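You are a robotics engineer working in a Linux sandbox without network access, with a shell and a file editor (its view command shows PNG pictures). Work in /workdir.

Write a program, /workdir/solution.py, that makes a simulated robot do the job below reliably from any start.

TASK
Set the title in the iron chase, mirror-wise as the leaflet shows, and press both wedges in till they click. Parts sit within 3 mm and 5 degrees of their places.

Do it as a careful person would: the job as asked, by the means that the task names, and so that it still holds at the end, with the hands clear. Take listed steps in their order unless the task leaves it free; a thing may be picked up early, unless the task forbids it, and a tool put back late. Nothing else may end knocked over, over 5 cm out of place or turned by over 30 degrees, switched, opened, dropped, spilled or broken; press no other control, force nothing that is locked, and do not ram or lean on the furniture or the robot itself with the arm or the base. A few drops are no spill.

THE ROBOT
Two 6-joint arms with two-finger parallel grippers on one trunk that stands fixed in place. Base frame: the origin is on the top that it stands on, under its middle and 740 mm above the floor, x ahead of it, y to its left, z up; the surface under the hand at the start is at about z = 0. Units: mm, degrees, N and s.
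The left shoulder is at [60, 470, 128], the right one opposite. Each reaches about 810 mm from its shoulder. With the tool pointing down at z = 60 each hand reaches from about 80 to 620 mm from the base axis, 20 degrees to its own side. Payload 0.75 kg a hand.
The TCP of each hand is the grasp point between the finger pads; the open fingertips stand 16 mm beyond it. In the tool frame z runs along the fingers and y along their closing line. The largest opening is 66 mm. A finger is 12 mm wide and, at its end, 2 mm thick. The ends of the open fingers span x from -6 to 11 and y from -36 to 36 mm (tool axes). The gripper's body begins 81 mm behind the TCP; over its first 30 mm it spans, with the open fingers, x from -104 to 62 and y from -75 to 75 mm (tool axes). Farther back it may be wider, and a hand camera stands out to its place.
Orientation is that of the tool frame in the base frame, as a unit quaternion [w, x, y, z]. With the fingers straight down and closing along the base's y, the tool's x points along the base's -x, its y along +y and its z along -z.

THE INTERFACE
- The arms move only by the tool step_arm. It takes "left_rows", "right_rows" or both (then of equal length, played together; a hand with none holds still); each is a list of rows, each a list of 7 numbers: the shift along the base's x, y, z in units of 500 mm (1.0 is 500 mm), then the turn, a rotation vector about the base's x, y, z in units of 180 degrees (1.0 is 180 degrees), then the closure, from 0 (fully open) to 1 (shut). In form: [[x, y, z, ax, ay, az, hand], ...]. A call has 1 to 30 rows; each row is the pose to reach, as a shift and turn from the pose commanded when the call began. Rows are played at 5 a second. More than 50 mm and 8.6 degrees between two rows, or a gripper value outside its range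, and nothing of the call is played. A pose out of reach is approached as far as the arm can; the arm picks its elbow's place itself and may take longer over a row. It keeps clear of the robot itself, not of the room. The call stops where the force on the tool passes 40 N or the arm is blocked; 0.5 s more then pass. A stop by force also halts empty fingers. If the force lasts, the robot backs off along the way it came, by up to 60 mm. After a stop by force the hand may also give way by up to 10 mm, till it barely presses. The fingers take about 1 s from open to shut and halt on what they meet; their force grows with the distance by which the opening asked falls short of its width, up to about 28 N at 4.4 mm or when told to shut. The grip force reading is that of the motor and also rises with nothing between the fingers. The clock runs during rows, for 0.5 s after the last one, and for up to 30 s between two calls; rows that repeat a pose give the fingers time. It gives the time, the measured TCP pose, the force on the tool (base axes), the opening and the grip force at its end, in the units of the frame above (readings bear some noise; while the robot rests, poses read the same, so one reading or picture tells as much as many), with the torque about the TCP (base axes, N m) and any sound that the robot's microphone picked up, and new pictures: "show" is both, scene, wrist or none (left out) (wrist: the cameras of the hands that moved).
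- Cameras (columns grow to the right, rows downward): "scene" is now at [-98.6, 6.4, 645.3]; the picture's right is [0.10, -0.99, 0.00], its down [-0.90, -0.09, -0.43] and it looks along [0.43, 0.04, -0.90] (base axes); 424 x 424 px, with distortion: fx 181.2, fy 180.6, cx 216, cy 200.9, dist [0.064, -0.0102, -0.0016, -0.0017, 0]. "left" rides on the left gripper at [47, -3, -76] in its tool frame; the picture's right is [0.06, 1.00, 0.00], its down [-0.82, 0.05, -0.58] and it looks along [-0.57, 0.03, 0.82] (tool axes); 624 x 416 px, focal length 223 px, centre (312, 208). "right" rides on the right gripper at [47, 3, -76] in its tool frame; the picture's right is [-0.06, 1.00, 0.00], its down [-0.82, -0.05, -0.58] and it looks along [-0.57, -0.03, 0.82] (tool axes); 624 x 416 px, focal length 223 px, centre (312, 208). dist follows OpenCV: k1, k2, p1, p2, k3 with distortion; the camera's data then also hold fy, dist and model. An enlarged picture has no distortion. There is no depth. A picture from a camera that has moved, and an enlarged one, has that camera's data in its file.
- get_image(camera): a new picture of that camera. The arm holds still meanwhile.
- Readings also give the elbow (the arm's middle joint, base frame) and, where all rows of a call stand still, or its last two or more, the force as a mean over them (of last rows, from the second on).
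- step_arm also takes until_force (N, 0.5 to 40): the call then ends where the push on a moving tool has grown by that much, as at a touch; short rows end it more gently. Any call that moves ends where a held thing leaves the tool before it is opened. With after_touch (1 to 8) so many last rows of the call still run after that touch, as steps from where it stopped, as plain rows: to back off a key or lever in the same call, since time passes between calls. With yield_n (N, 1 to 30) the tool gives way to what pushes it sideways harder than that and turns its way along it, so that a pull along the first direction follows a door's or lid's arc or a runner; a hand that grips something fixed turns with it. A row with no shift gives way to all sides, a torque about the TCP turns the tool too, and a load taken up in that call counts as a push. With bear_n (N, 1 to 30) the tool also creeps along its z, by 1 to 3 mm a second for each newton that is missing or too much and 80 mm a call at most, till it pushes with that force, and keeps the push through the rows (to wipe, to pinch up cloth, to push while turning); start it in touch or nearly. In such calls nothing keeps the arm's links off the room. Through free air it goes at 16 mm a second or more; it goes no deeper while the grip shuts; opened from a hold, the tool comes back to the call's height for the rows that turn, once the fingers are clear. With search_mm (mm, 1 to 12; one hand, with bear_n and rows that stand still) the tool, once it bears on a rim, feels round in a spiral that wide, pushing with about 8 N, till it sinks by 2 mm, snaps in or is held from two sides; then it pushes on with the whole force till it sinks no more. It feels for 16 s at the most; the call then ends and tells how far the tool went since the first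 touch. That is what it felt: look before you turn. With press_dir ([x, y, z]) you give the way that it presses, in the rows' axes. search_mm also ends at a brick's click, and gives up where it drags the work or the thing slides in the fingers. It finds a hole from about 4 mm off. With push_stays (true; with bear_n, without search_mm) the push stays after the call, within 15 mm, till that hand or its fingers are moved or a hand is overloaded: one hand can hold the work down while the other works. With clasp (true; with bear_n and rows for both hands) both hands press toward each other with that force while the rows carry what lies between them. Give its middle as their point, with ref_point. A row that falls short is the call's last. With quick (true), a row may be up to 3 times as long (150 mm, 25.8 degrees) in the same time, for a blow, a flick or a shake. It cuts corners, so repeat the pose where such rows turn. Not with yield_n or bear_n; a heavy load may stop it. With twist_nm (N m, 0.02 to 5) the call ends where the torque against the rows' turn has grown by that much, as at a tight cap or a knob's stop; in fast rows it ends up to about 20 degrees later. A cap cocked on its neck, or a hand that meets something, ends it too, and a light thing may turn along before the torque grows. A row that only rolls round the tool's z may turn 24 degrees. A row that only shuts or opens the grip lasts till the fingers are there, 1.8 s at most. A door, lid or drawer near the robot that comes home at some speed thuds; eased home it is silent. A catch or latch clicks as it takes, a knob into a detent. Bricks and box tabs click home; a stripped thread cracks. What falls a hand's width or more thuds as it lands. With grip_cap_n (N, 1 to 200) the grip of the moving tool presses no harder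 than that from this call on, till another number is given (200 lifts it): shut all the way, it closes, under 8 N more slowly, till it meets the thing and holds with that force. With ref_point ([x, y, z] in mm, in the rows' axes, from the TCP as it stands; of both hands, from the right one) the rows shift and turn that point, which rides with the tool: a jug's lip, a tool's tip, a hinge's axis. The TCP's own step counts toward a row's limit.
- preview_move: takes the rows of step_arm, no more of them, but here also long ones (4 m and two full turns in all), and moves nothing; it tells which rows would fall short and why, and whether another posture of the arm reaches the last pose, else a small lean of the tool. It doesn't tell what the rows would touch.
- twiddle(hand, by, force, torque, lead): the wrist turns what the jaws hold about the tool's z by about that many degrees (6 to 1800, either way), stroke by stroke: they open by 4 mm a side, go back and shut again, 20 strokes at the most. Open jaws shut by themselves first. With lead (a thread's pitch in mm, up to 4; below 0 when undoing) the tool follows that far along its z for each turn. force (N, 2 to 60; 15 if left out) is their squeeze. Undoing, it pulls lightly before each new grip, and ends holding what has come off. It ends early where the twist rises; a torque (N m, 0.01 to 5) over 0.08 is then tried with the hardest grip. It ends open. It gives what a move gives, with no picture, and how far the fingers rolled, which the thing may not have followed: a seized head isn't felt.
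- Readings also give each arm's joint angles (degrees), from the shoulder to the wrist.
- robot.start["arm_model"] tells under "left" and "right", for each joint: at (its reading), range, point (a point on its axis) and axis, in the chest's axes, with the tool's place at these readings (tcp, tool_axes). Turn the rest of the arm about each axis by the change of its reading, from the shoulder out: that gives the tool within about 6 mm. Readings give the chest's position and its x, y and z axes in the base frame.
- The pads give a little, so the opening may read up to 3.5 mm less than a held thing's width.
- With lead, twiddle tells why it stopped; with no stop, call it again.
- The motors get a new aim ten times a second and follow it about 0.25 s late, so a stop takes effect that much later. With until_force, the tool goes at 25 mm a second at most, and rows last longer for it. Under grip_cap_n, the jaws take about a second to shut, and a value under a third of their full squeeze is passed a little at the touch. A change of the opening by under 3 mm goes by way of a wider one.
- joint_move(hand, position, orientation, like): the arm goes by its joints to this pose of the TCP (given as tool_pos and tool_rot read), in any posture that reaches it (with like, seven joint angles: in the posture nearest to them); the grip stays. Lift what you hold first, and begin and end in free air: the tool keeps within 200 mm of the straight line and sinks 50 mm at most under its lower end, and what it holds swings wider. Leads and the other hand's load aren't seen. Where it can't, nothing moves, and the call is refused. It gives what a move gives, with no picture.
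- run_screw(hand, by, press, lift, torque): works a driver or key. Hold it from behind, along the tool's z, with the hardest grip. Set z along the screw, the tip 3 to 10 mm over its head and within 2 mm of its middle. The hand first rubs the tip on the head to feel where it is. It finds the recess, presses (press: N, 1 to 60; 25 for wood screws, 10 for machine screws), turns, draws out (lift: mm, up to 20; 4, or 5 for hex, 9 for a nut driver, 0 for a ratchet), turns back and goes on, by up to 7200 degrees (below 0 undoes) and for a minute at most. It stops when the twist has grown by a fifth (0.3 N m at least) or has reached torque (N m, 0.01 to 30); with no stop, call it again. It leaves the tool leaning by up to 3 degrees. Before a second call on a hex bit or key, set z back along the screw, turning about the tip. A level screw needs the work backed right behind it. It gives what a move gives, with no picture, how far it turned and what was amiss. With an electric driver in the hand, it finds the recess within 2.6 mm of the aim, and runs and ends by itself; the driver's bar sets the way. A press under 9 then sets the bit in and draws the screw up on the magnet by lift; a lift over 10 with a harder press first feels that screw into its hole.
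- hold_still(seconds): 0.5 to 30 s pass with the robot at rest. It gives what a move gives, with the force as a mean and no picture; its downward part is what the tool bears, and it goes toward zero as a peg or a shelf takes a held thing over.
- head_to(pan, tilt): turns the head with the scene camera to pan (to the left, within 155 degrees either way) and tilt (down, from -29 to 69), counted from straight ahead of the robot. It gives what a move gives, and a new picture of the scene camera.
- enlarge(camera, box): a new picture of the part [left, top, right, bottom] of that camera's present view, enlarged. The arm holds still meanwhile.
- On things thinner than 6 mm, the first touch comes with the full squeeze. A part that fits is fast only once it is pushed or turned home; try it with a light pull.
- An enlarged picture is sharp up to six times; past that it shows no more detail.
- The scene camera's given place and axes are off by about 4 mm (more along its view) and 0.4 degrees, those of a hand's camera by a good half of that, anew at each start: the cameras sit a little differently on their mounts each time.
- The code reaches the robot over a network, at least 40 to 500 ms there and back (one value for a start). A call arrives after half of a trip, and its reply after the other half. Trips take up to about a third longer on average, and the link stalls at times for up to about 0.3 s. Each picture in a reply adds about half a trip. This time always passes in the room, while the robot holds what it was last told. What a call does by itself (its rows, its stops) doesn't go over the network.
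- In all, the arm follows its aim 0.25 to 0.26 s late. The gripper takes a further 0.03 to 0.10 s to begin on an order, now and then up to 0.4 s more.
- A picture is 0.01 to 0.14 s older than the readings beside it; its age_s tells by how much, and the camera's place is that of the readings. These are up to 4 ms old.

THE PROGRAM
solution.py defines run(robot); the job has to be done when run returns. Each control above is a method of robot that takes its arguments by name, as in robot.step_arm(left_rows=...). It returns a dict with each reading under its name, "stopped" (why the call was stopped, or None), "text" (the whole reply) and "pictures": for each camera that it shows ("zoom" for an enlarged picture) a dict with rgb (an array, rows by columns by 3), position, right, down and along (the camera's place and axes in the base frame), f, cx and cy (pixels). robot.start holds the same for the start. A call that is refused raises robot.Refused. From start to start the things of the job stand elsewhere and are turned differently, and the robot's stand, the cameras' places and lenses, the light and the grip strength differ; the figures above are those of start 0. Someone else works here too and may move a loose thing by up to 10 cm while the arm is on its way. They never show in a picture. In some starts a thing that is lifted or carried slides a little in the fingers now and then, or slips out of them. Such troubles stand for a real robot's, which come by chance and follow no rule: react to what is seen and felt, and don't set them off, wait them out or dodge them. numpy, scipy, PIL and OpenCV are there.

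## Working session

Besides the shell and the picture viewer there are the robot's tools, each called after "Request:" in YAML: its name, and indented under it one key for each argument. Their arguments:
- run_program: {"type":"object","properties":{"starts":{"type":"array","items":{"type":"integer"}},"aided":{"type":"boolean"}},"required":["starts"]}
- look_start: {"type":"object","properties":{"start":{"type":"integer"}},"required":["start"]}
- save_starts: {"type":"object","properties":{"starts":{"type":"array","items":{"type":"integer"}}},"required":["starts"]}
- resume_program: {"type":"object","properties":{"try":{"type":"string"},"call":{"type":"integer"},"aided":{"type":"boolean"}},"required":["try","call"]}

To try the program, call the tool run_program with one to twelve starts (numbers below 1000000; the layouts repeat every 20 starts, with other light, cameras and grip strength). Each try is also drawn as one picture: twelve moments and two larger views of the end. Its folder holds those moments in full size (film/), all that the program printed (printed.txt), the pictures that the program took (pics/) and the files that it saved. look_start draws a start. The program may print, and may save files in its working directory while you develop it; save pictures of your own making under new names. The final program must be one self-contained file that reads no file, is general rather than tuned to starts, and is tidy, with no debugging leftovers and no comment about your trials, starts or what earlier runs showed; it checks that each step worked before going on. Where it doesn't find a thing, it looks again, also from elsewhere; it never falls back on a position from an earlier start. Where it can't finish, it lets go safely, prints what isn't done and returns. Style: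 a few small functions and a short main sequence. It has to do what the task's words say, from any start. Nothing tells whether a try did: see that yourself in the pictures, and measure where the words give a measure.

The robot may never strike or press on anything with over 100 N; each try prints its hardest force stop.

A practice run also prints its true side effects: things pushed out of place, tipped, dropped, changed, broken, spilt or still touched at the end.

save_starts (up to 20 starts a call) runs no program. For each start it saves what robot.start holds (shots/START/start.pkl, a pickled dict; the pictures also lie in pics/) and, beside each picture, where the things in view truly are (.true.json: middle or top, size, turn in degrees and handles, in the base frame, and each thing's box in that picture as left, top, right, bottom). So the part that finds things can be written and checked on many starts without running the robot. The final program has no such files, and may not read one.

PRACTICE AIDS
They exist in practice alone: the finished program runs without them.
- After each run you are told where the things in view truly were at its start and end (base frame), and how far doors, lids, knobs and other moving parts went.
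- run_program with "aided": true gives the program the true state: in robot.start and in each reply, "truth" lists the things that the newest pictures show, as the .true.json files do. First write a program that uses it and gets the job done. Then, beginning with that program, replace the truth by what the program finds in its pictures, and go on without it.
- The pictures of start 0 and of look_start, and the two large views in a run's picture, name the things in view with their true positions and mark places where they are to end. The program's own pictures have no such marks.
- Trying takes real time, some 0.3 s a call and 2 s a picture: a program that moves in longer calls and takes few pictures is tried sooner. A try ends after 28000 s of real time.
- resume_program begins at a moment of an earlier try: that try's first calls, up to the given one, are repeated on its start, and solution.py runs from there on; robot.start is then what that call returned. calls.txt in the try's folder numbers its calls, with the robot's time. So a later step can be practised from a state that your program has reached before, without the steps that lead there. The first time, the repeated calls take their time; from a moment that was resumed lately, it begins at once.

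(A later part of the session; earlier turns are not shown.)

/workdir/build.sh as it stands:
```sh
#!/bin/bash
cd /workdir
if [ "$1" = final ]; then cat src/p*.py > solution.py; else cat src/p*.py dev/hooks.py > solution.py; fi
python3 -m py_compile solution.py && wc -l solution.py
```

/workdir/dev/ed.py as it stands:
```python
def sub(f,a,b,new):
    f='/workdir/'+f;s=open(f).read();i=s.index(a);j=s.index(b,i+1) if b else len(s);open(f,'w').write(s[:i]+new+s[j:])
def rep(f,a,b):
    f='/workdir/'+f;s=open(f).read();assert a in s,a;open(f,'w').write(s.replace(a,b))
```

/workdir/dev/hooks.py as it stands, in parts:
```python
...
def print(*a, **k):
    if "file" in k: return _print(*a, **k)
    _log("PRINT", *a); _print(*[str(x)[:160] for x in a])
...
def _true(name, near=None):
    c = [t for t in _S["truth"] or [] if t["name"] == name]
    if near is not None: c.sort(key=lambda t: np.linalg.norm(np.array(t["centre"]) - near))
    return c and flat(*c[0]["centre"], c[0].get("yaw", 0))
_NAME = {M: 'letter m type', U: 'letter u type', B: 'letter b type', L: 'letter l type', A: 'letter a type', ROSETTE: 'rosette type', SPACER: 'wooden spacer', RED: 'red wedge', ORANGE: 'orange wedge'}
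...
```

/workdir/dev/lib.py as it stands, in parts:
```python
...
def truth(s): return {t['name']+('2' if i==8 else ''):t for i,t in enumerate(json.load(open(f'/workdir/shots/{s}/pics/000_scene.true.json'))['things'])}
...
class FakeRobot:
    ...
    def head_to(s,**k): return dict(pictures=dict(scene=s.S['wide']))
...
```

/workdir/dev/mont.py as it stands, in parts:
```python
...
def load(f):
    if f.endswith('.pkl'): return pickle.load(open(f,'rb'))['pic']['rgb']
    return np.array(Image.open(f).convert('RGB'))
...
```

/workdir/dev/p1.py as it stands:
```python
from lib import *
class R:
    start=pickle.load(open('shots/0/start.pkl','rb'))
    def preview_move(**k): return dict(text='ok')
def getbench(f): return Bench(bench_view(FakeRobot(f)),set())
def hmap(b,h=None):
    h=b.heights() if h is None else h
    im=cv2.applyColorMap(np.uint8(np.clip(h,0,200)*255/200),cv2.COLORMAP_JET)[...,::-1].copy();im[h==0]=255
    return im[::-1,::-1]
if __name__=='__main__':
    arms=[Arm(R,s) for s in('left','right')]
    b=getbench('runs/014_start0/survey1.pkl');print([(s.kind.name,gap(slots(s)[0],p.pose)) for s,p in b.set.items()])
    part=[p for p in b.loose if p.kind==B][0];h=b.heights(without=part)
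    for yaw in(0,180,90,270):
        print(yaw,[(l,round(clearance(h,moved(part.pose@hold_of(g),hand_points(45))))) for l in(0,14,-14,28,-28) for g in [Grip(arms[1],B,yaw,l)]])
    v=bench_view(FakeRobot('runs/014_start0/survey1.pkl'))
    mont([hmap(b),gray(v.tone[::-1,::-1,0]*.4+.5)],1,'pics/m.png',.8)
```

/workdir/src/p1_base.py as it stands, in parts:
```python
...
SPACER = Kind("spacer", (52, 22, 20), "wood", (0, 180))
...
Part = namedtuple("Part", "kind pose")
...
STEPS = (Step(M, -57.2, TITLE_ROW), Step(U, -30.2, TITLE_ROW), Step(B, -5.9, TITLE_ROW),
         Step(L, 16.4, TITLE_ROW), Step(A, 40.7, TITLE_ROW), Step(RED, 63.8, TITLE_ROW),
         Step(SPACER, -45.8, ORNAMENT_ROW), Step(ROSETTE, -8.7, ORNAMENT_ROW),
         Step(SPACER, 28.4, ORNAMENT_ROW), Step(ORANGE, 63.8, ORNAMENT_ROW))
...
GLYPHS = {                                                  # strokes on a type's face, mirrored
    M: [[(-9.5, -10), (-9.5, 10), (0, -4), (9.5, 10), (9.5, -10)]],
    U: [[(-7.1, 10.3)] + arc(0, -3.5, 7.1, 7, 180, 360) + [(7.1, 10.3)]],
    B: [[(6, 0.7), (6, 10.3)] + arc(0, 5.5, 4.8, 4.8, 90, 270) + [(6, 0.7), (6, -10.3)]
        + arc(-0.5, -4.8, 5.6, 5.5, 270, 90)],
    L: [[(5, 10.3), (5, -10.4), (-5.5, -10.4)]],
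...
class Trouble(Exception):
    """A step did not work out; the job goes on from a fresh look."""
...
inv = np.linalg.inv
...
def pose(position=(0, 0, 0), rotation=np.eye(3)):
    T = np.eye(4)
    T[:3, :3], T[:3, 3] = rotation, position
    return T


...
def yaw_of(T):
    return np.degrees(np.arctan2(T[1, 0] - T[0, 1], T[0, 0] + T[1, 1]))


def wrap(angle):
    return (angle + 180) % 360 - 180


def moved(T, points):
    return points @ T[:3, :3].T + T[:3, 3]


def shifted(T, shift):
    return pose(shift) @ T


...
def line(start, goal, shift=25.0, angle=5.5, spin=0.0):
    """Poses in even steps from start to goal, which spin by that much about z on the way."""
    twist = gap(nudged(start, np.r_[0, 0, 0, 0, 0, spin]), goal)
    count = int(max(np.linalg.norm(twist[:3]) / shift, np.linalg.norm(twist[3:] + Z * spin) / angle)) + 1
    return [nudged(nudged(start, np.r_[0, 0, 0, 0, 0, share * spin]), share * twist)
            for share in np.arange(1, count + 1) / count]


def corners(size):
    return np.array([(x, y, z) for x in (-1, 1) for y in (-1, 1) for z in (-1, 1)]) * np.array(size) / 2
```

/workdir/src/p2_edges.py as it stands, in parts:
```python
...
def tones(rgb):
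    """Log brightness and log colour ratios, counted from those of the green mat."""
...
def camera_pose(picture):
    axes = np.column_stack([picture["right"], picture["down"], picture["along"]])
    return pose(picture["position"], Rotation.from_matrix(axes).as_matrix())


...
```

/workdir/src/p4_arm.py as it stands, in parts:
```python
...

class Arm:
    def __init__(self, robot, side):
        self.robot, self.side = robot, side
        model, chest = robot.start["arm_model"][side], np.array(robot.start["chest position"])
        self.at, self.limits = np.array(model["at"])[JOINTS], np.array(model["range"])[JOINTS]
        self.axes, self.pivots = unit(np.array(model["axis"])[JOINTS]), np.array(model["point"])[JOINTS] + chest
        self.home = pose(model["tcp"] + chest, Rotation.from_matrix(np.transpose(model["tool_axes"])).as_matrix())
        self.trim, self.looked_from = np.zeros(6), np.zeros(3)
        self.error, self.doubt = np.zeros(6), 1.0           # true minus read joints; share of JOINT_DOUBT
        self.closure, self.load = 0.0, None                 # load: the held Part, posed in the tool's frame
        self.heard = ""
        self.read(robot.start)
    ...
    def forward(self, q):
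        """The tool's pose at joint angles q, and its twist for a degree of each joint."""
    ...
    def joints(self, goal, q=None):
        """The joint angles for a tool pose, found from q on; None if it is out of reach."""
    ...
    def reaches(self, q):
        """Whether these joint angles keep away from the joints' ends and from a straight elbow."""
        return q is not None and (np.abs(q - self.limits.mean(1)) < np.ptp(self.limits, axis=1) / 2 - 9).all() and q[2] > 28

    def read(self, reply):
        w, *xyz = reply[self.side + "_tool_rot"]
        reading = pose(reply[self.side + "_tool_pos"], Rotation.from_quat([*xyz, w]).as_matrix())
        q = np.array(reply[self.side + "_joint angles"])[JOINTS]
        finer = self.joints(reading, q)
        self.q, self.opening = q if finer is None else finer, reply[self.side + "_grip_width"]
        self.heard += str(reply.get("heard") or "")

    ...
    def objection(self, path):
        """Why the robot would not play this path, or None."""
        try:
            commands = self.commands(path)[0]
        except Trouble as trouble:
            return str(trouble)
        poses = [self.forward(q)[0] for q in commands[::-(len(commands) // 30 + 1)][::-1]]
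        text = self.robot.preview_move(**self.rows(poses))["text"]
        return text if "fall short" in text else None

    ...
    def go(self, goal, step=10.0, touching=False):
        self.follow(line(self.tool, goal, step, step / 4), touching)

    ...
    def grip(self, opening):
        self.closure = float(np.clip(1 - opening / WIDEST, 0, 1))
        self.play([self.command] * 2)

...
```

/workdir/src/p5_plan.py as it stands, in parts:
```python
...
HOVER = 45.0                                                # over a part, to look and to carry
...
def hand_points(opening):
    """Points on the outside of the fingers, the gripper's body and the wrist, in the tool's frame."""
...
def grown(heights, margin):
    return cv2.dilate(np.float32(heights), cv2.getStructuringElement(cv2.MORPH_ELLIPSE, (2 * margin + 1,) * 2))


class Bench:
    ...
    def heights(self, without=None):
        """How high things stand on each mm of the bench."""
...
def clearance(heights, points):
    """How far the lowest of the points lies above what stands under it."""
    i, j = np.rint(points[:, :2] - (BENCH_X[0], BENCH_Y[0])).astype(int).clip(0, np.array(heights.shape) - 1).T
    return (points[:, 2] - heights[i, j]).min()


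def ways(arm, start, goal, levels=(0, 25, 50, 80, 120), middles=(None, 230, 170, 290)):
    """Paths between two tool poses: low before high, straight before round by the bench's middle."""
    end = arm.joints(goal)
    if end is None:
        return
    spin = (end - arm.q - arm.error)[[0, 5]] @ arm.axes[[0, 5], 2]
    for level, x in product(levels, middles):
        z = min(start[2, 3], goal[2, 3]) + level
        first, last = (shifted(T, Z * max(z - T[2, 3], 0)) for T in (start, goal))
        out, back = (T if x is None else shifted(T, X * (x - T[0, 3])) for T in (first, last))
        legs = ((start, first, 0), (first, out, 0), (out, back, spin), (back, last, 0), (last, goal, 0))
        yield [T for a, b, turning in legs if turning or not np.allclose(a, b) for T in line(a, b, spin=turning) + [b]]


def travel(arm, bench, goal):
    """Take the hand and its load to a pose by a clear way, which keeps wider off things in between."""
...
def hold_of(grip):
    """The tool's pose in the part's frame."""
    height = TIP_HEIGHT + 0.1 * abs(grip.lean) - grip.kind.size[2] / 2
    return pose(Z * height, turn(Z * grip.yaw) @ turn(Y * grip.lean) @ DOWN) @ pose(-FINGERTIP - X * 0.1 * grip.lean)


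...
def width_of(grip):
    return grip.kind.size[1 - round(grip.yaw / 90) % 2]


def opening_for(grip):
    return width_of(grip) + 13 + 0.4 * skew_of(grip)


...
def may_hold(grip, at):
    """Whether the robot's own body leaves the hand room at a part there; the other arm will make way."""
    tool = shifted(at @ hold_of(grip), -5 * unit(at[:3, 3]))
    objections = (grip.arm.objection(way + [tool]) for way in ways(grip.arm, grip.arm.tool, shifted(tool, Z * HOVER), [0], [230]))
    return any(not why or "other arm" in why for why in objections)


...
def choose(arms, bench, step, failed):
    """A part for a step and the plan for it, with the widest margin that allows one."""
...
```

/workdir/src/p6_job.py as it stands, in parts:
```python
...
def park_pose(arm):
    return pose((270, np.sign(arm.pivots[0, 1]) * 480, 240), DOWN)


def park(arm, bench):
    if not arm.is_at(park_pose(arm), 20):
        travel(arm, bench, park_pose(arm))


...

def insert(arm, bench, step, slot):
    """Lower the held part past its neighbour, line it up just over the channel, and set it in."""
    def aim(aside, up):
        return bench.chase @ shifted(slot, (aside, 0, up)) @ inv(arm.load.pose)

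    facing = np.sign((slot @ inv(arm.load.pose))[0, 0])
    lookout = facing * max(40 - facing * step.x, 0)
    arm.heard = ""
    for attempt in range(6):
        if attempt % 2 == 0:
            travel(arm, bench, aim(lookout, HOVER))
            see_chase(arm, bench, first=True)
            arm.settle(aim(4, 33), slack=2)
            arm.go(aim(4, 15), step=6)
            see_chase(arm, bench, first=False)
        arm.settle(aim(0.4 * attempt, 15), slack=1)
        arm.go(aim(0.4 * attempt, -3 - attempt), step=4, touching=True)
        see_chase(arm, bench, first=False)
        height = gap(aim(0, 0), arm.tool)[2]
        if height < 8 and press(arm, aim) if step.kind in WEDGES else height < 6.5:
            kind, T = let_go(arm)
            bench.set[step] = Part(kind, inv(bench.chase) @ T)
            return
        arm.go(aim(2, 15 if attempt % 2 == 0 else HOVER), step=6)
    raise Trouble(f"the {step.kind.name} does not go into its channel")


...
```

View /workdir/pics/m.png

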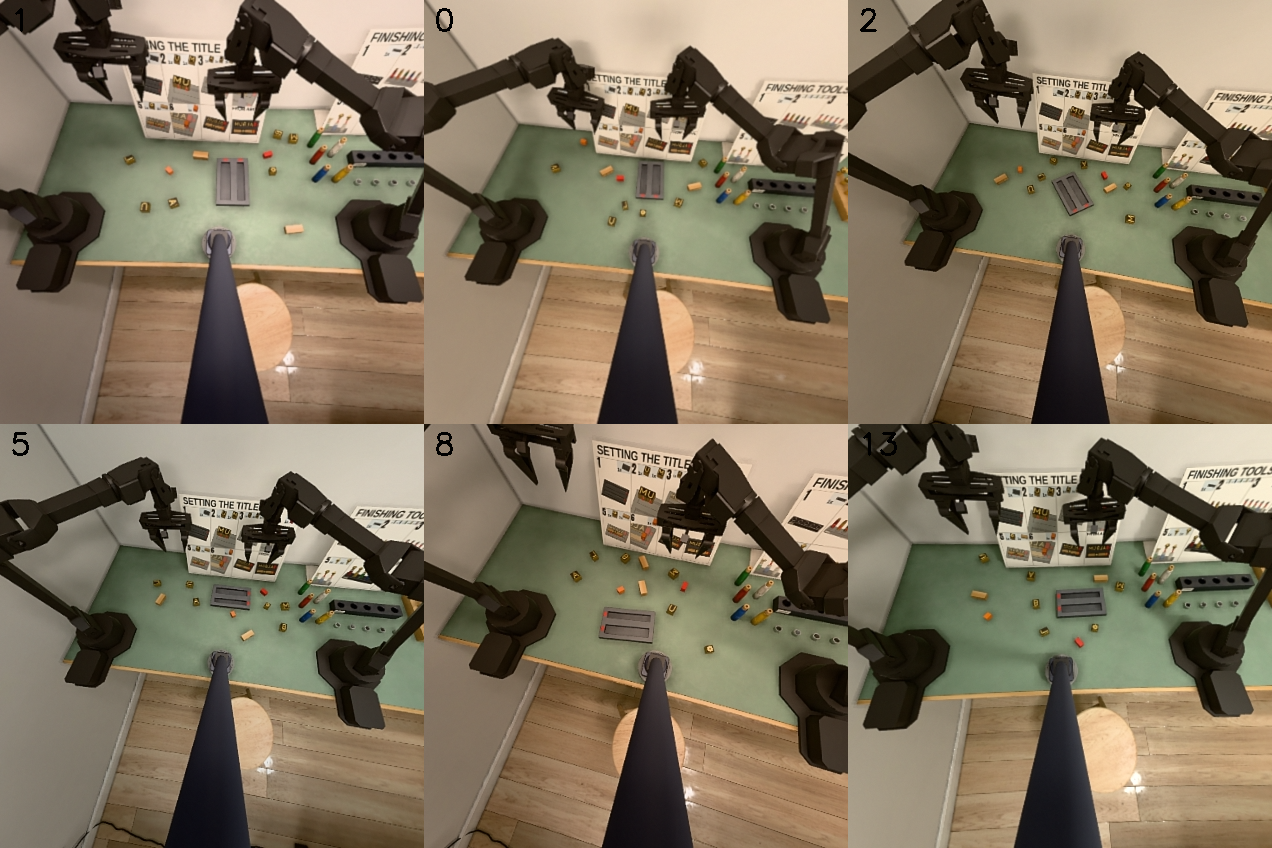

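```bash
cd /workdir && cat > /tmp/a.py <<'EOF'
import sys;sys.path.insert(0,'/workdir/dev')
from p1 import *
for s in range(20):
    st=pickle.load(open(f'shots/{s}/start.pkl','rb'));p=st['pictures']['scene'];T=truth(s)
    ys=np.arange(380,760.);P=np.array([[(x,y,0) for y in ys] for x in range(300,420,10)]).reshape(-1,3)
    c=moved(inv(camera_pose(p)),P);K=np.array([[p['f'],0,p['cx']],[0,p.get('fy',p['f']),p['cy']],[0,0,1]])
    uv=cv2.projectPoints(c,np.zeros(3),np.zeros(3),K,np.array(p.get('dist',[0]*5),float))[0].reshape(12,-1,2).astype(np.float32)-.5
    t=cv2.remap(tones(p['rgb']),uv[...,0],uv[...,1],1)[...,1];pr=gaussian_filter1d(np.median(t,0),5,order=1)
    h=[t['centre'] for n,t in T.items() if n=='red handle']
    P=np.array([t['centre'] for n,t in T.items() if 'type' in n or 'wedge' in n or 'spacer' in n])
    near=min(P,key=lambda c:np.hypot(c[0]-60,c[1]-470))
    print(s,'wall',ys[pr.argmax()],'red',h and h[0][:2],'elbow',st['left_elbow'][1],'tool',st['left_tool_pos'],'sh',np.round(st['arm_model']['left']['point'][1][:2]),'near',near[:2],round(np.hypot(near[0]-60,near[1]-470)))
EOF
python3 /tmp/a.py; grep -A1 -m1 -B3 "blocked" runs/022_start1/log.txt | cut -c1-100; ls runs/022_start1/film
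```

```text
0 wall 645.0 red [305.0, -275.0] elbow 419.7 tool [348.0, 231.0, 213.3] sh [ 60. 470.] near [311. 399.] 261
1 wall 589.0 red [305.0, -325.0] elbow 435.6 tool [280.2, 217.1, 296.0] sh [ 60. 470.] near [114. 239.] 237
2 wall 601.0 red [305.0, -325.0] elbow 438.2 tool [276.5, 222.1, 303.8] sh [ 60. 470.] near [247. 337.] 229
3 wall 585.0 red [305.0, -325.0] elbow 401.8 tool [361.2, 210.0, 212.7] sh [ 60. 470.] near [ 46. 209.] 261
4 wall 586.0 red [305.0, -325.0] elbow 352.1 tool [331.7, 123.4, 257.4] sh [ 60. 470.] near [151. 196.] 289
5 wall 595.0 red [305.0, -325.0] elbow 406.8 tool [357.8, 215.8, 213.4] sh [ 60. 470.] near [251. 302.] 254
6 wall 599.0 red [305.0, -325.0] elbow 346.9 tool [333.2, 116.2, 236.4] sh [ 60. 470.] near [230. 179.] 337
7 wall 706.0 red [] elbow 467.8 tool [310.4, 485.9, 240.2] sh [ 60. 470.] near [239. 277.] 263
8 wall 682.0 red [305.0, -225.0] elbow 473.8 tool [303.8, 325.9, 323.0] sh [ 60. 470.] near [258. 351.] 231
9 wall 591.0 red [305.0, -325.0] elbow 468.1 tool [309.1, 326.3, 308.8] sh [ 60. 470.] near [131. 321.] 165
10 wall 645.0 red [255.0, -275.0] elbow 403.7 tool [361.4, 209.8, 212.5] sh [ 60. 470.] near [159. 341.] 163
11 wall 635.0 red [] elbow 476.9 tool [312.2, 334.8, 244.6] sh [ 60. 470.] near [258. 360.] 227
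12 wall 603.0 red [305.0, -325.0] elbow 417.3 tool [294.6, 196.9, 300.0] sh [ 60. 470.] near [252. 276.] 273
13 wall 593.0 red [305.0, -325.0] elbow 401.2 tool [304.6, 181.4, 293.8] sh [ 60. 470.] near [203. 253.] 260
14 wall 581.0 red [305.0, -325.0] elbow 404.8 tool [301.3, 186.0, 284.0] sh [ 60. 470.] near [244. 243.] 292
15 wall 692.0 red [305.0, -225.0] elbow 422.9 tool [293.8, 197.8, 271.7] sh [ 60. 470.] near [115. 236.] 240
16 wall 639.0 red [255.0, -275.0] elbow 429.7 tool [340.7, 242.2, 234.4] sh [ 60. 470.] near [121. 341.] 143
17 wall 598.0 red [305.0, -325.0] elbow 319.6 tool [342.9, 81.8, 210.8] sh [ 60. 470.] near [ 78. 259.] 212
18 wall 588.0 red [305.0, -325.0] elbow 439.1 tool [330.6, 257.3, 272.1] sh [ 60. 470.] near [159. 265.] 228
19 wall 696.0 red [305.0, -225.0] elbow 445.7 tool [320.8, 270.1, 303.3] sh [ 60. 470.] near [ 92. 261.] 211
  54.4 preview left hand would fall short: row 14, 15, 16, 17, 18, 19, 20, 21 (row 14: the arm would
  54.4 CHOOSE call 33 cpu 0.9 ('letter U', 'left', 180, 0, 'margin', 8, array([110.5, 235. ]), 'dire
  61.6   move right n 22 to [ 270. -480.  240.] miss [-0.  -0.6  0.7  0.1  0.3  0.2]  trim [-0.26, 0
  65.3 REPLY step_arm stopped in row 8 (left hand): the arm was blocked (upper arm on something outs
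  66.1 REPLY joint_move None {'stops so far': 1}
00_0s.png
01_21s.png
02_37s.png
03_48s.png
04_66s.png
05_88s.png
06_107s.png
07_128s.png
08_151s.png
09_165s.png
10_189s.png
11_221s.png
```

```bash
cd /workdir && cat > /tmp/a.py <<'EOF'
import sys;sys.path.insert(0,'/workdir/dev')
from p1 import *
R.start=pickle.load(open('shots/1/start.pkl','rb'));a=Arm(R,'left')
for m in pickle.load(open('runs/022_start1/moves.pkl','rb'))[12:]:
    if m['side']=='left': 
        q=m['q0'];print(q,a.forward(q)[0][:3,3],'corner y %.0f'%(470-300*np.sin(np.radians(q[1]))*np.sin(np.radians(q[0]))))
EOF
python3 /tmp/a.py; python3 -c "
from PIL import Image
im=Image.open('/workdir/runs/022_start1/film/04_66s.png');print(im.size)"
```

```text
[ 22.88 -36.2  129.61  -0.25  86.54  -3.39] [217.5 404.4 187.7] corner y 539
[ 23.73 -35.18 130.06  -0.13  85.76  -4.33] [218.2 400.9 182.3] corner y 540
[ 23.03 -35.96 130.05   0.34  85.89  -4.82] [217.3 401.8 184.7] corner y 539
[ 24.26 -34.64 128.11  -3.25  87.84  -0.37] [222.8 409.  191.2] corner y 540
[ 21.3  -38.47 132.5    4.5   83.61 -10.4 ] [210.5 394.5 179.9] corner y 538
[ 21.46 -38.29 132.1    3.67  83.75  55.78] [212.4 396.4 181.3] corner y 538
[ 22.74 -36.44 129.91  -0.15  85.66  -4.85] [219.1 403.8 186.9] corner y 539
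[ 24.   -34.77 127.76  -3.23  87.84  -0.28] [224.1 409.2 193.4] corner y 540
(640, 400)
```

```bash
cd /workdir && cat > /tmp/e.py <<'EOF'
exec(open('dev/ed.py').read())
rep('src/p4_arm.py','''

class Arm:
''','''SIDE_ROOM = 60                                              # beside a shoulder, where there may be a wall


def swing(q):
    """How far the top of the upper arm leans out to the robot's side at these joint angles."""
    return -300 * np.sin(np.radians(q[:2])).prod()


class Arm:
''')
rep('src/p4_arm.py','''        """Whether these joint angles keep away from the joints' ends and from a straight elbow."""
        return q is not None and (np.abs(q - self.limits.mean(1)) < np.ptp(self.limits, axis=1) / 2 - 9).all() and q[2] > 28
''','''        """Whether these joint angles keep away from the joints' ends, a straight elbow and the wall."""
        return (q is not None and (np.abs(q - self.limits.mean(1)) < np.ptp(self.limits, axis=1) / 2 - 9).all()
                and q[2] > 28 and swing(q) < SIDE_ROOM - 15)
''')
rep('src/p4_arm.py','''            return str(trouble)
''','''            return str(trouble)
        if max(map(swing, commands)) > max(SIDE_ROOM, swing(self.q) + 5):
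            return "the upper arm would swing out"
''')
rep('src/p5_plan.py','middles=(None, 230, 170, 290)','middles=(None, 230, 290, 170, 340)')
rep('src/p5_plan.py','[0], [230])','[0], [230, 310])')
rep('src/p6_job.py','* 480, 240)','* 440, 240)')
EOF
python3 /tmp/e.py; cat > dev/p3.py <<'EOF'
"""offline plan, with travel, for every part of saved surveys"""
from p1 import *
import re
fs={}
for f in sorted(glob.glob('runs/008_*/survey.pkl')+glob.glob('runs/*/survey0.pkl')): fs[int(re.search(r'start(\d+)',f)[1])%20]=f
def _f(self,path,touching=False):
    if self.objection(path): raise Trouble('objection')
    q=self.q
    for T in path: q=self.joints(T,q)
    self.q=q;self.command=self.tool
Arm.follow=_f
for s,f in sorted(fs.items()):
    if sys.argv[1:] and str(s) not in sys.argv[1:]: continue
    R.start=pickle.load(open(f'shots/{s}/start.pkl','rb'));arms=[Arm(R,x) for x in('left','right')];b=getbench(f);o=[];t0=time.time()
    for a in arms: a.q=a.joints(park_pose(a))
    for st in STEPS:
        t=st.kind.name.split()[-1][:3]+':'
        try:
            while st not in b.set:
                part,g,sl,sp=choose(arms,b,st,Counter());a=g.arm
                t+='%s%d%s%s%s'%(a.side[0],g.yaw,'L%d'%g.lean if g.lean else '','M%d'%b.margin if b.margin<8 else '','' if sp is None else '*')
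                for x in arms:
                    if x is not a: park(x,b)
                a.opening=opening_for(g);h=hold_of(g);travel(a,b,shifted(part.pose@h,Z*HOVER));b.loose=[p for p in b.loose if p is not part]
                a.load=Part(part.kind,inv(h));a.opening=width_of(g)
                if sp is None:
                    fc=np.sign((sl@h)[0,0]);travel(a,b,b.chase@shifted(sl,(fc*max(40-fc*st.x,0),0,HOVER))@h)
                    a.go(b.chase@sl@h);a.go(shifted(a.tool,Z*35));b.set[st]=Part(st.kind,sl)
                else: travel(a,b,shifted(sp,Z*HOVER)@h);b.loose.append(Part(st.kind,sp))
                a.load=None
        except Trouble as e:
            t+=' FAIL(%s)'%e
            for a in arms: a.q=a.joints(park_pose(a));a.load=None
        o.append(t)
    print(s,*o,'%.0fs'%(time.time()-t0),flush=True)
EOF
(python3 dev/p3.py 0 1 3 9 10 & python3 dev/p3.py 11 12 16 17 19; wait)
```

```text
11 M:l180 U:l0 B:l180L-12 L:l0 A:l180L12 wed:l180 spa:l0L12 ros:r0*l0 spa:l0 wed:l180 25s
0 M:r0 U:l0 B:r285L6*l0 L:l0 A:l180 wed:l0 spa:l180 ros:l0 spa:r0 wed:l180L-24 27s
12 M:l0L-12 U:l0L24* FAIL(no clear way for the left arm) B:r180 L:l0 A:l90*r180 wed:r0 spa:l180 ros:r0 spa:l180 wed:l0L-12 30s
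1 M:r0 U:l180L12 B:r270L12*l0 L:l0 A:l0 wed:r180 spa:r0L12 ros:r0 spa:r0L-12 wed:l180L12 30s
3 M:r0 U:l180 B:r180L24 L:l0L12 A:l180 wed:r180L-12 spa:l0 ros:r0L12 spa:r0L-12 wed:l0 27s
16 M:r0 U:l90L30*r0 B:l0L-12 L:l180 A:l180 wed:r0 spa:l0L-12 ros:r0 spa:r0 wed:l180 33s
17 M:r180 U:r180 B:r180 L:l0L-24 A:l0L-12 wed:r0 spa:l0 ros:r0L30* FAIL(no clear way for the right arm) spa:r0 wed:r0 29s
9 M:r310M5*l180 U:l0 B:r0 L:l180 A:l180 wed:r0 spa:l180 ros:r0 spa:l270L12*l180 wed:l270L30*l180 40s
10 M:l0 U:l0 B:l0 L:l180L12 A:r0 wed:r0L12 spa:r180L12 ros:r0 spa:l180L24 wed:l180 13s
19 M:l0 U:l270L24*l0 B:l0L24 L:l180 A:l180 wed:r0L12 FAIL(no clear way for the right arm) spa:l0 ros:r195L12*l0 spa:l0 wed:l0 22s
```

```bash
cd /workdir && cat > /tmp/dbg.py <<'EOF'
_tr=travel
def travel(arm,bench,goal):
    try: return _tr(arm,bench,goal)
    except Trouble:
        start,points,near=arm.tool,hand_points(arm.opening),bench.heights();far=grown(near,14)
        if arm.load: points=np.vstack([points,moved(arm.load.pose,corners(arm.load.kind.size))])
        print('start',start[:3,3],start[:3,2],'goal',goal[:3,3],goal[:3,2],'load',bool(arm.load),[clearance(near,moved(T,points)) for T in(start,goal)],arm.q,arm.joints(goal))
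        for path in list(ways(arm,start,goal))[:10]:
            w=[]
            for a,b in zip([start]+path,path):
                for T in line(a,b,10,3):
                    h=far if min(np.linalg.norm((T-end)[:2,3]) for end in (start,goal))>30 else near
                    P=moved(T,points);w.append((round(clearance(h,P)),T))
            c,T=min(w,key=lambda x:x[0]);P=moved(T,points);k=min(range(len(P)),key=lambda i:clearance(far,P[i:i+1]))
            print('  ',c,T[:3,3].round(),points[k],P[k].round(),arm.objection(path))
        raise
EOF
sed 's/^Arm.follow=_f/Arm.follow=_f;exec(open("\/tmp\/dbg.py").read())/' dev/p3.py > dev/p3d.py; (python3 dev/p3d.py 12 >/tmp/o1 & python3 dev/p3d.py 17 19 >/tmp/o2; wait); cat /tmp/o1 /tmp/o2 | cut -c1-250
```

```text
start [487.69 286.48  71.52] [ 0.27 -0.3  -0.91] goal [210.98 -60.    71.52] [-0.41  0.   -0.91] load True [np.float64(44.99999999999987), np.float64(44.99999999999999)] [ 18.24  14.55 105.35  18.19  40.37 138.33] [66.32 54.4  35.67 22.22 99.36 68.11
   -75 [432. 217.  72.] [ 10.67 -15.    33.78] [453. 199.  45.] None
   20 [371. 286.  72.] [10.67 15.   33.78] [375. 259.  45.] the upper arm would swing out
   20 [372. 286.  72.] [10.67 15.   33.78] [377. 259.  45.] a pose is out of reach
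   20 [374. 286.  72.] [10.67 15.   33.78] [378. 259.  45.] the upper arm would swing out
   -100 [340. -46.  72.] [-104.  -24. -140.] [494. -56. 157.] a pose is out of reach
   -50 [432. 217.  97.] [ 10.67 -15.    33.78] [453. 199.  70.] None
   45 [371. 286.  97.] [10.67 15.   33.78] [375. 259.  70.] the upper arm would swing out
   45 [372. 286.  97.] [10.67 15.   33.78] [377. 259.  70.] a pose is out of reach
   45 [374. 286.  97.] [10.67 15.   33.78] [378. 259.  70.] the upper arm would swing out
   -75 [340. -46.  97.] [-104.  -24. -140.] [494. -56. 182.] a pose is out of reach
12 M:l0L-12 U:l0L24* FAIL(no clear way for the left arm) B:r180 L:l0 A:l90*r180 wed:r0 spa:l180 ros:r0 spa:l180 wed:l0L-12 24s
start [ 270. -440.  240.] [ 0. -0. -1.] goal [ 118.22 -305.47   70.61] [-0.46 -0.2  -0.87] load False [np.float64(129.0), np.float64(54.50000000000001)] [  8.09 -27.81 114.28   0.    93.58   8.04] [ 53.91  -7.23 136.45  14.79  77.81  23.23]
   36 [ 123. -310.   76.] [-4.5 19.5 16. ] [ 112. -293.   59.] the upper arm would swing out
   -40 [ 230. -305.   71.] [ -4.5 -17.5  16. ] [ 233. -323.   55.] None
   -40 [ 290. -305.   71.] [ -4.5 -17.5  16. ] [ 293. -323.   55.] None
   1 [ 170. -305.   71.] [-21.5 -41.5 -42. ] [ 223. -327.   96.] the upper arm would swing out
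   -40 [ 340. -305.   71.] [ -4.5 -17.5  16. ] [ 343. -323.   55.] None
   55 [ 118. -305.   71.] [ -4.5 -17.5  16. ] [ 122. -323.   55.] the upper arm would swing out
   -16 [ 223. -305.   96.] [ -4.5 -17.5  16. ] [ 226. -323.   80.] None
   -16 [ 282. -305.   96.] [ -4.5 -17.5  16. ] [ 285. -323.   80.] None
   26 [ 170. -305.   96.] [-21.5 -41.5 -42. ] [ 223. -327.  121.] the upper arm would swing out
   -16 [ 332. -305.   96.] [ -4.5 -17.5  16. ] [ 335. -323.   80.] None
17 M:r180 U:r180 B:r180 L:l0L-24 A:l0L-12 wed:r0 spa:l0 ros:r0L30* FAIL(no clear way for the right arm) spa:r0 wed:r0 23s
start [ 356.33 -136.86   72.58] [-0.12 -0.17 -0.98] goal [354.59 127.43  80.58] [-0.    0.21 -0.98] load True [np.float64(45.00000000000006), np.float64(21.999999999999986)] [48.9  29.89 77.67 -1.27 84.43 -5.88] None
19 M:l0 U:l270L24*l0 B:l0L24 L:l180 A:l180 wed:r0L12 FAIL(no clear way for the right arm) spa:l0 ros:r195L12*l0 spa:l0 wed:l0 23s
```

```bash
cd /workdir && cat > /tmp/e.py <<'EOF'
exec(open('dev/ed.py').read())
sub('src/p4_arm.py','SIDE_ROOM = 60','class Arm:','''SIDE_ROOM = {"left": 60, "right": 200}                      # for the upper arm: a wall stands at the left


def swing(q):
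    """How far the top of the upper arm leans out to the robot's side at these joint angles."""
    return -300 * np.sin(np.radians(q[:2])).prod()


''')
rep('src/p4_arm.py','SIDE_ROOM - 15','SIDE_ROOM[self.side] - 15')
rep('src/p4_arm.py','max(SIDE_ROOM, ','max(SIDE_ROOM[self.side], ')
rep('src/p5_plan.py','''    for level, x in product(levels, middles):
''','''    for level, *xs in sorted(product(levels, middles, middles), key=lambda way: way[0] + 60 * (way[1] != way[2])):
''')
rep('src/p5_plan.py','''for T in (first, last))
''','''for T, x in zip((first, last), xs))
''')
rep('src/p5_plan.py','[0], [230, 310])','[0], [260])')
rep('src/p5_plan.py','''    objections = (grip.arm.objection(way + [tool]) for way in ways(grip.arm, grip.arm.tool, shifted(tool, Z * HOVER), [0], [260]))
    return any(not why or "other arm" in why for why in objections)
''','''    paths = ways(grip.arm, grip.arm.tool, shifted(tool, Z * HOVER), [0], [230, 320])
    return any(not why or "other arm" in why for why in (grip.arm.objection(path + [tool]) for path in paths))
''')
rep('src/p6_job.py','''def insert(''','''def lookout(arm, bench, slot):
    """A tool pose over the chase, on the way to a slot, from which the camera sees much of the chase."""
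    facing, heights = np.sign((slot @ inv(arm.load.pose))[0, 0]), bench.heights()
    for share in (1, 0.7, 0.4, 0):
        aside = share * facing * max(40 - facing * slot[0, 3], 0)
        tool = bench.chase @ shifted(slot, (aside, 0, HOVER)) @ inv(arm.load.pose)
        if arm.reaches(arm.joints(tool)) and clearance(heights, moved(tool, hand_points(arm.opening))) > 15:
            break
    return tool


def insert(''')
rep('src/p6_job.py','''    facing = np.sign((slot @ inv(arm.load.pose))[0, 0])
    lookout = facing * max(40 - facing * step.x, 0)
''','')
rep('src/p6_job.py','aim(lookout, HOVER)','lookout(arm, bench, slot)')
rep('dev/p3.py','''fc=np.sign((sl@h)[0,0]);travel(a,b,b.chase@shifted(sl,(fc*max(40-fc*st.x,0),0,HOVER))@h)''','travel(a,b,lookout(a,b,sl))')
EOF
python3 /tmp/e.py; (python3 dev/p3.py 0 1 3 9 10 & python3 dev/p3.py 11 12 16 17 19; wait); ./build.sh
```

```text
11 M:l180 U:l0 B:l180L-12 L:l0 A:l180L12 wed:l180 spa:l0L12 ros:r0*l0 spa:l0 wed:l180 25s
0 M:r0 U:l0 B:r285L6*l0 L:l0 A:l180 wed:l0 spa:l180 ros:l0 spa:r0 wed:l180L-24 26s
1 M:r0 U:l180L12 B:r270L12*l0 L:l0 A:l0 wed:r180 spa:r0 ros:r0 spa:l180 wed:l180L12 25s
12 M:l0 U:l0L24*l0 B:r180 L:l0 A:l90*r180 wed:r0 spa:l180 ros:r0 spa:l180 wed:l0L-12 32s
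3 M:r0 U:l180 B:r180 L:l0L12 A:l180 wed:r0L-12 spa:l0 ros:r0L12 spa:r0L-12 wed:l0 20s
16 M:r0 U:l90L30*r0 B:l0L-12 L:l180 A:l180 wed:r0 spa:l180 ros:r0 spa:r0 wed:l180 23s
17 M:r180 U:r180 B:r180 L:l0L-24 A:l0L-12 wed:r0 spa:l0 ros:r0 spa:r0 wed:r0 16s
9 M:r310M5*l180 U:l0 B:r0 L:l180 A:l180 wed:r0 spa:l180 ros:r0 spa:l270L12*l180 wed:l270L30*l180 35s
10 M:l0 U:l0 B:l0 L:l180L12 A:r0 wed:r0 spa:r180L12 ros:r0 spa:l180L24 wed:l180 14s
19 M:l0 U:l270L24*l0 B:l0L24 L:l180 A:l180 wed:r0L12 spa:l0 ros:r195L12*l0 spa:l0 wed:l0 24s
1196 solution.py
```

```bash
cd /workdir && cat >> dev/hooks.py <<'EOF'
    if _S["truth"]:
        spy.head_to(pan=0, tilt=60); c = _true("iron chase"); bad = []; worst = 0
        for step, x in zip(STEPS, (-57.5, -29.9, -5.3, 17.3, 41.6, 64, -45.6, -8.1, 29.4, 64)):
            p = _true(_NAME[step.kind], moved(c, np.array([x, step.y, 10.]))) if len(c) else []
            if not len(p): bad.append(step.kind.name + " unseen"); continue
            t = inv(c) @ p; d = t[:3, 3] - (x, step.y, 10.5 if step.kind in GLYPHS else 9 if step.kind is SPACER else 10)
            a = min(abs(wrap(yaw_of(t) - k)) for k in step.kind.turns); worst = max(worst, np.linalg.norm(d))
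            if np.linalg.norm(d) > 3 or a > 5: bad.append(step.kind.name)
        print("VERDICT", bad or "ok, worst %.1f mm" % worst)
EOF
./build.sh
```

```text
1205 solution.py
```

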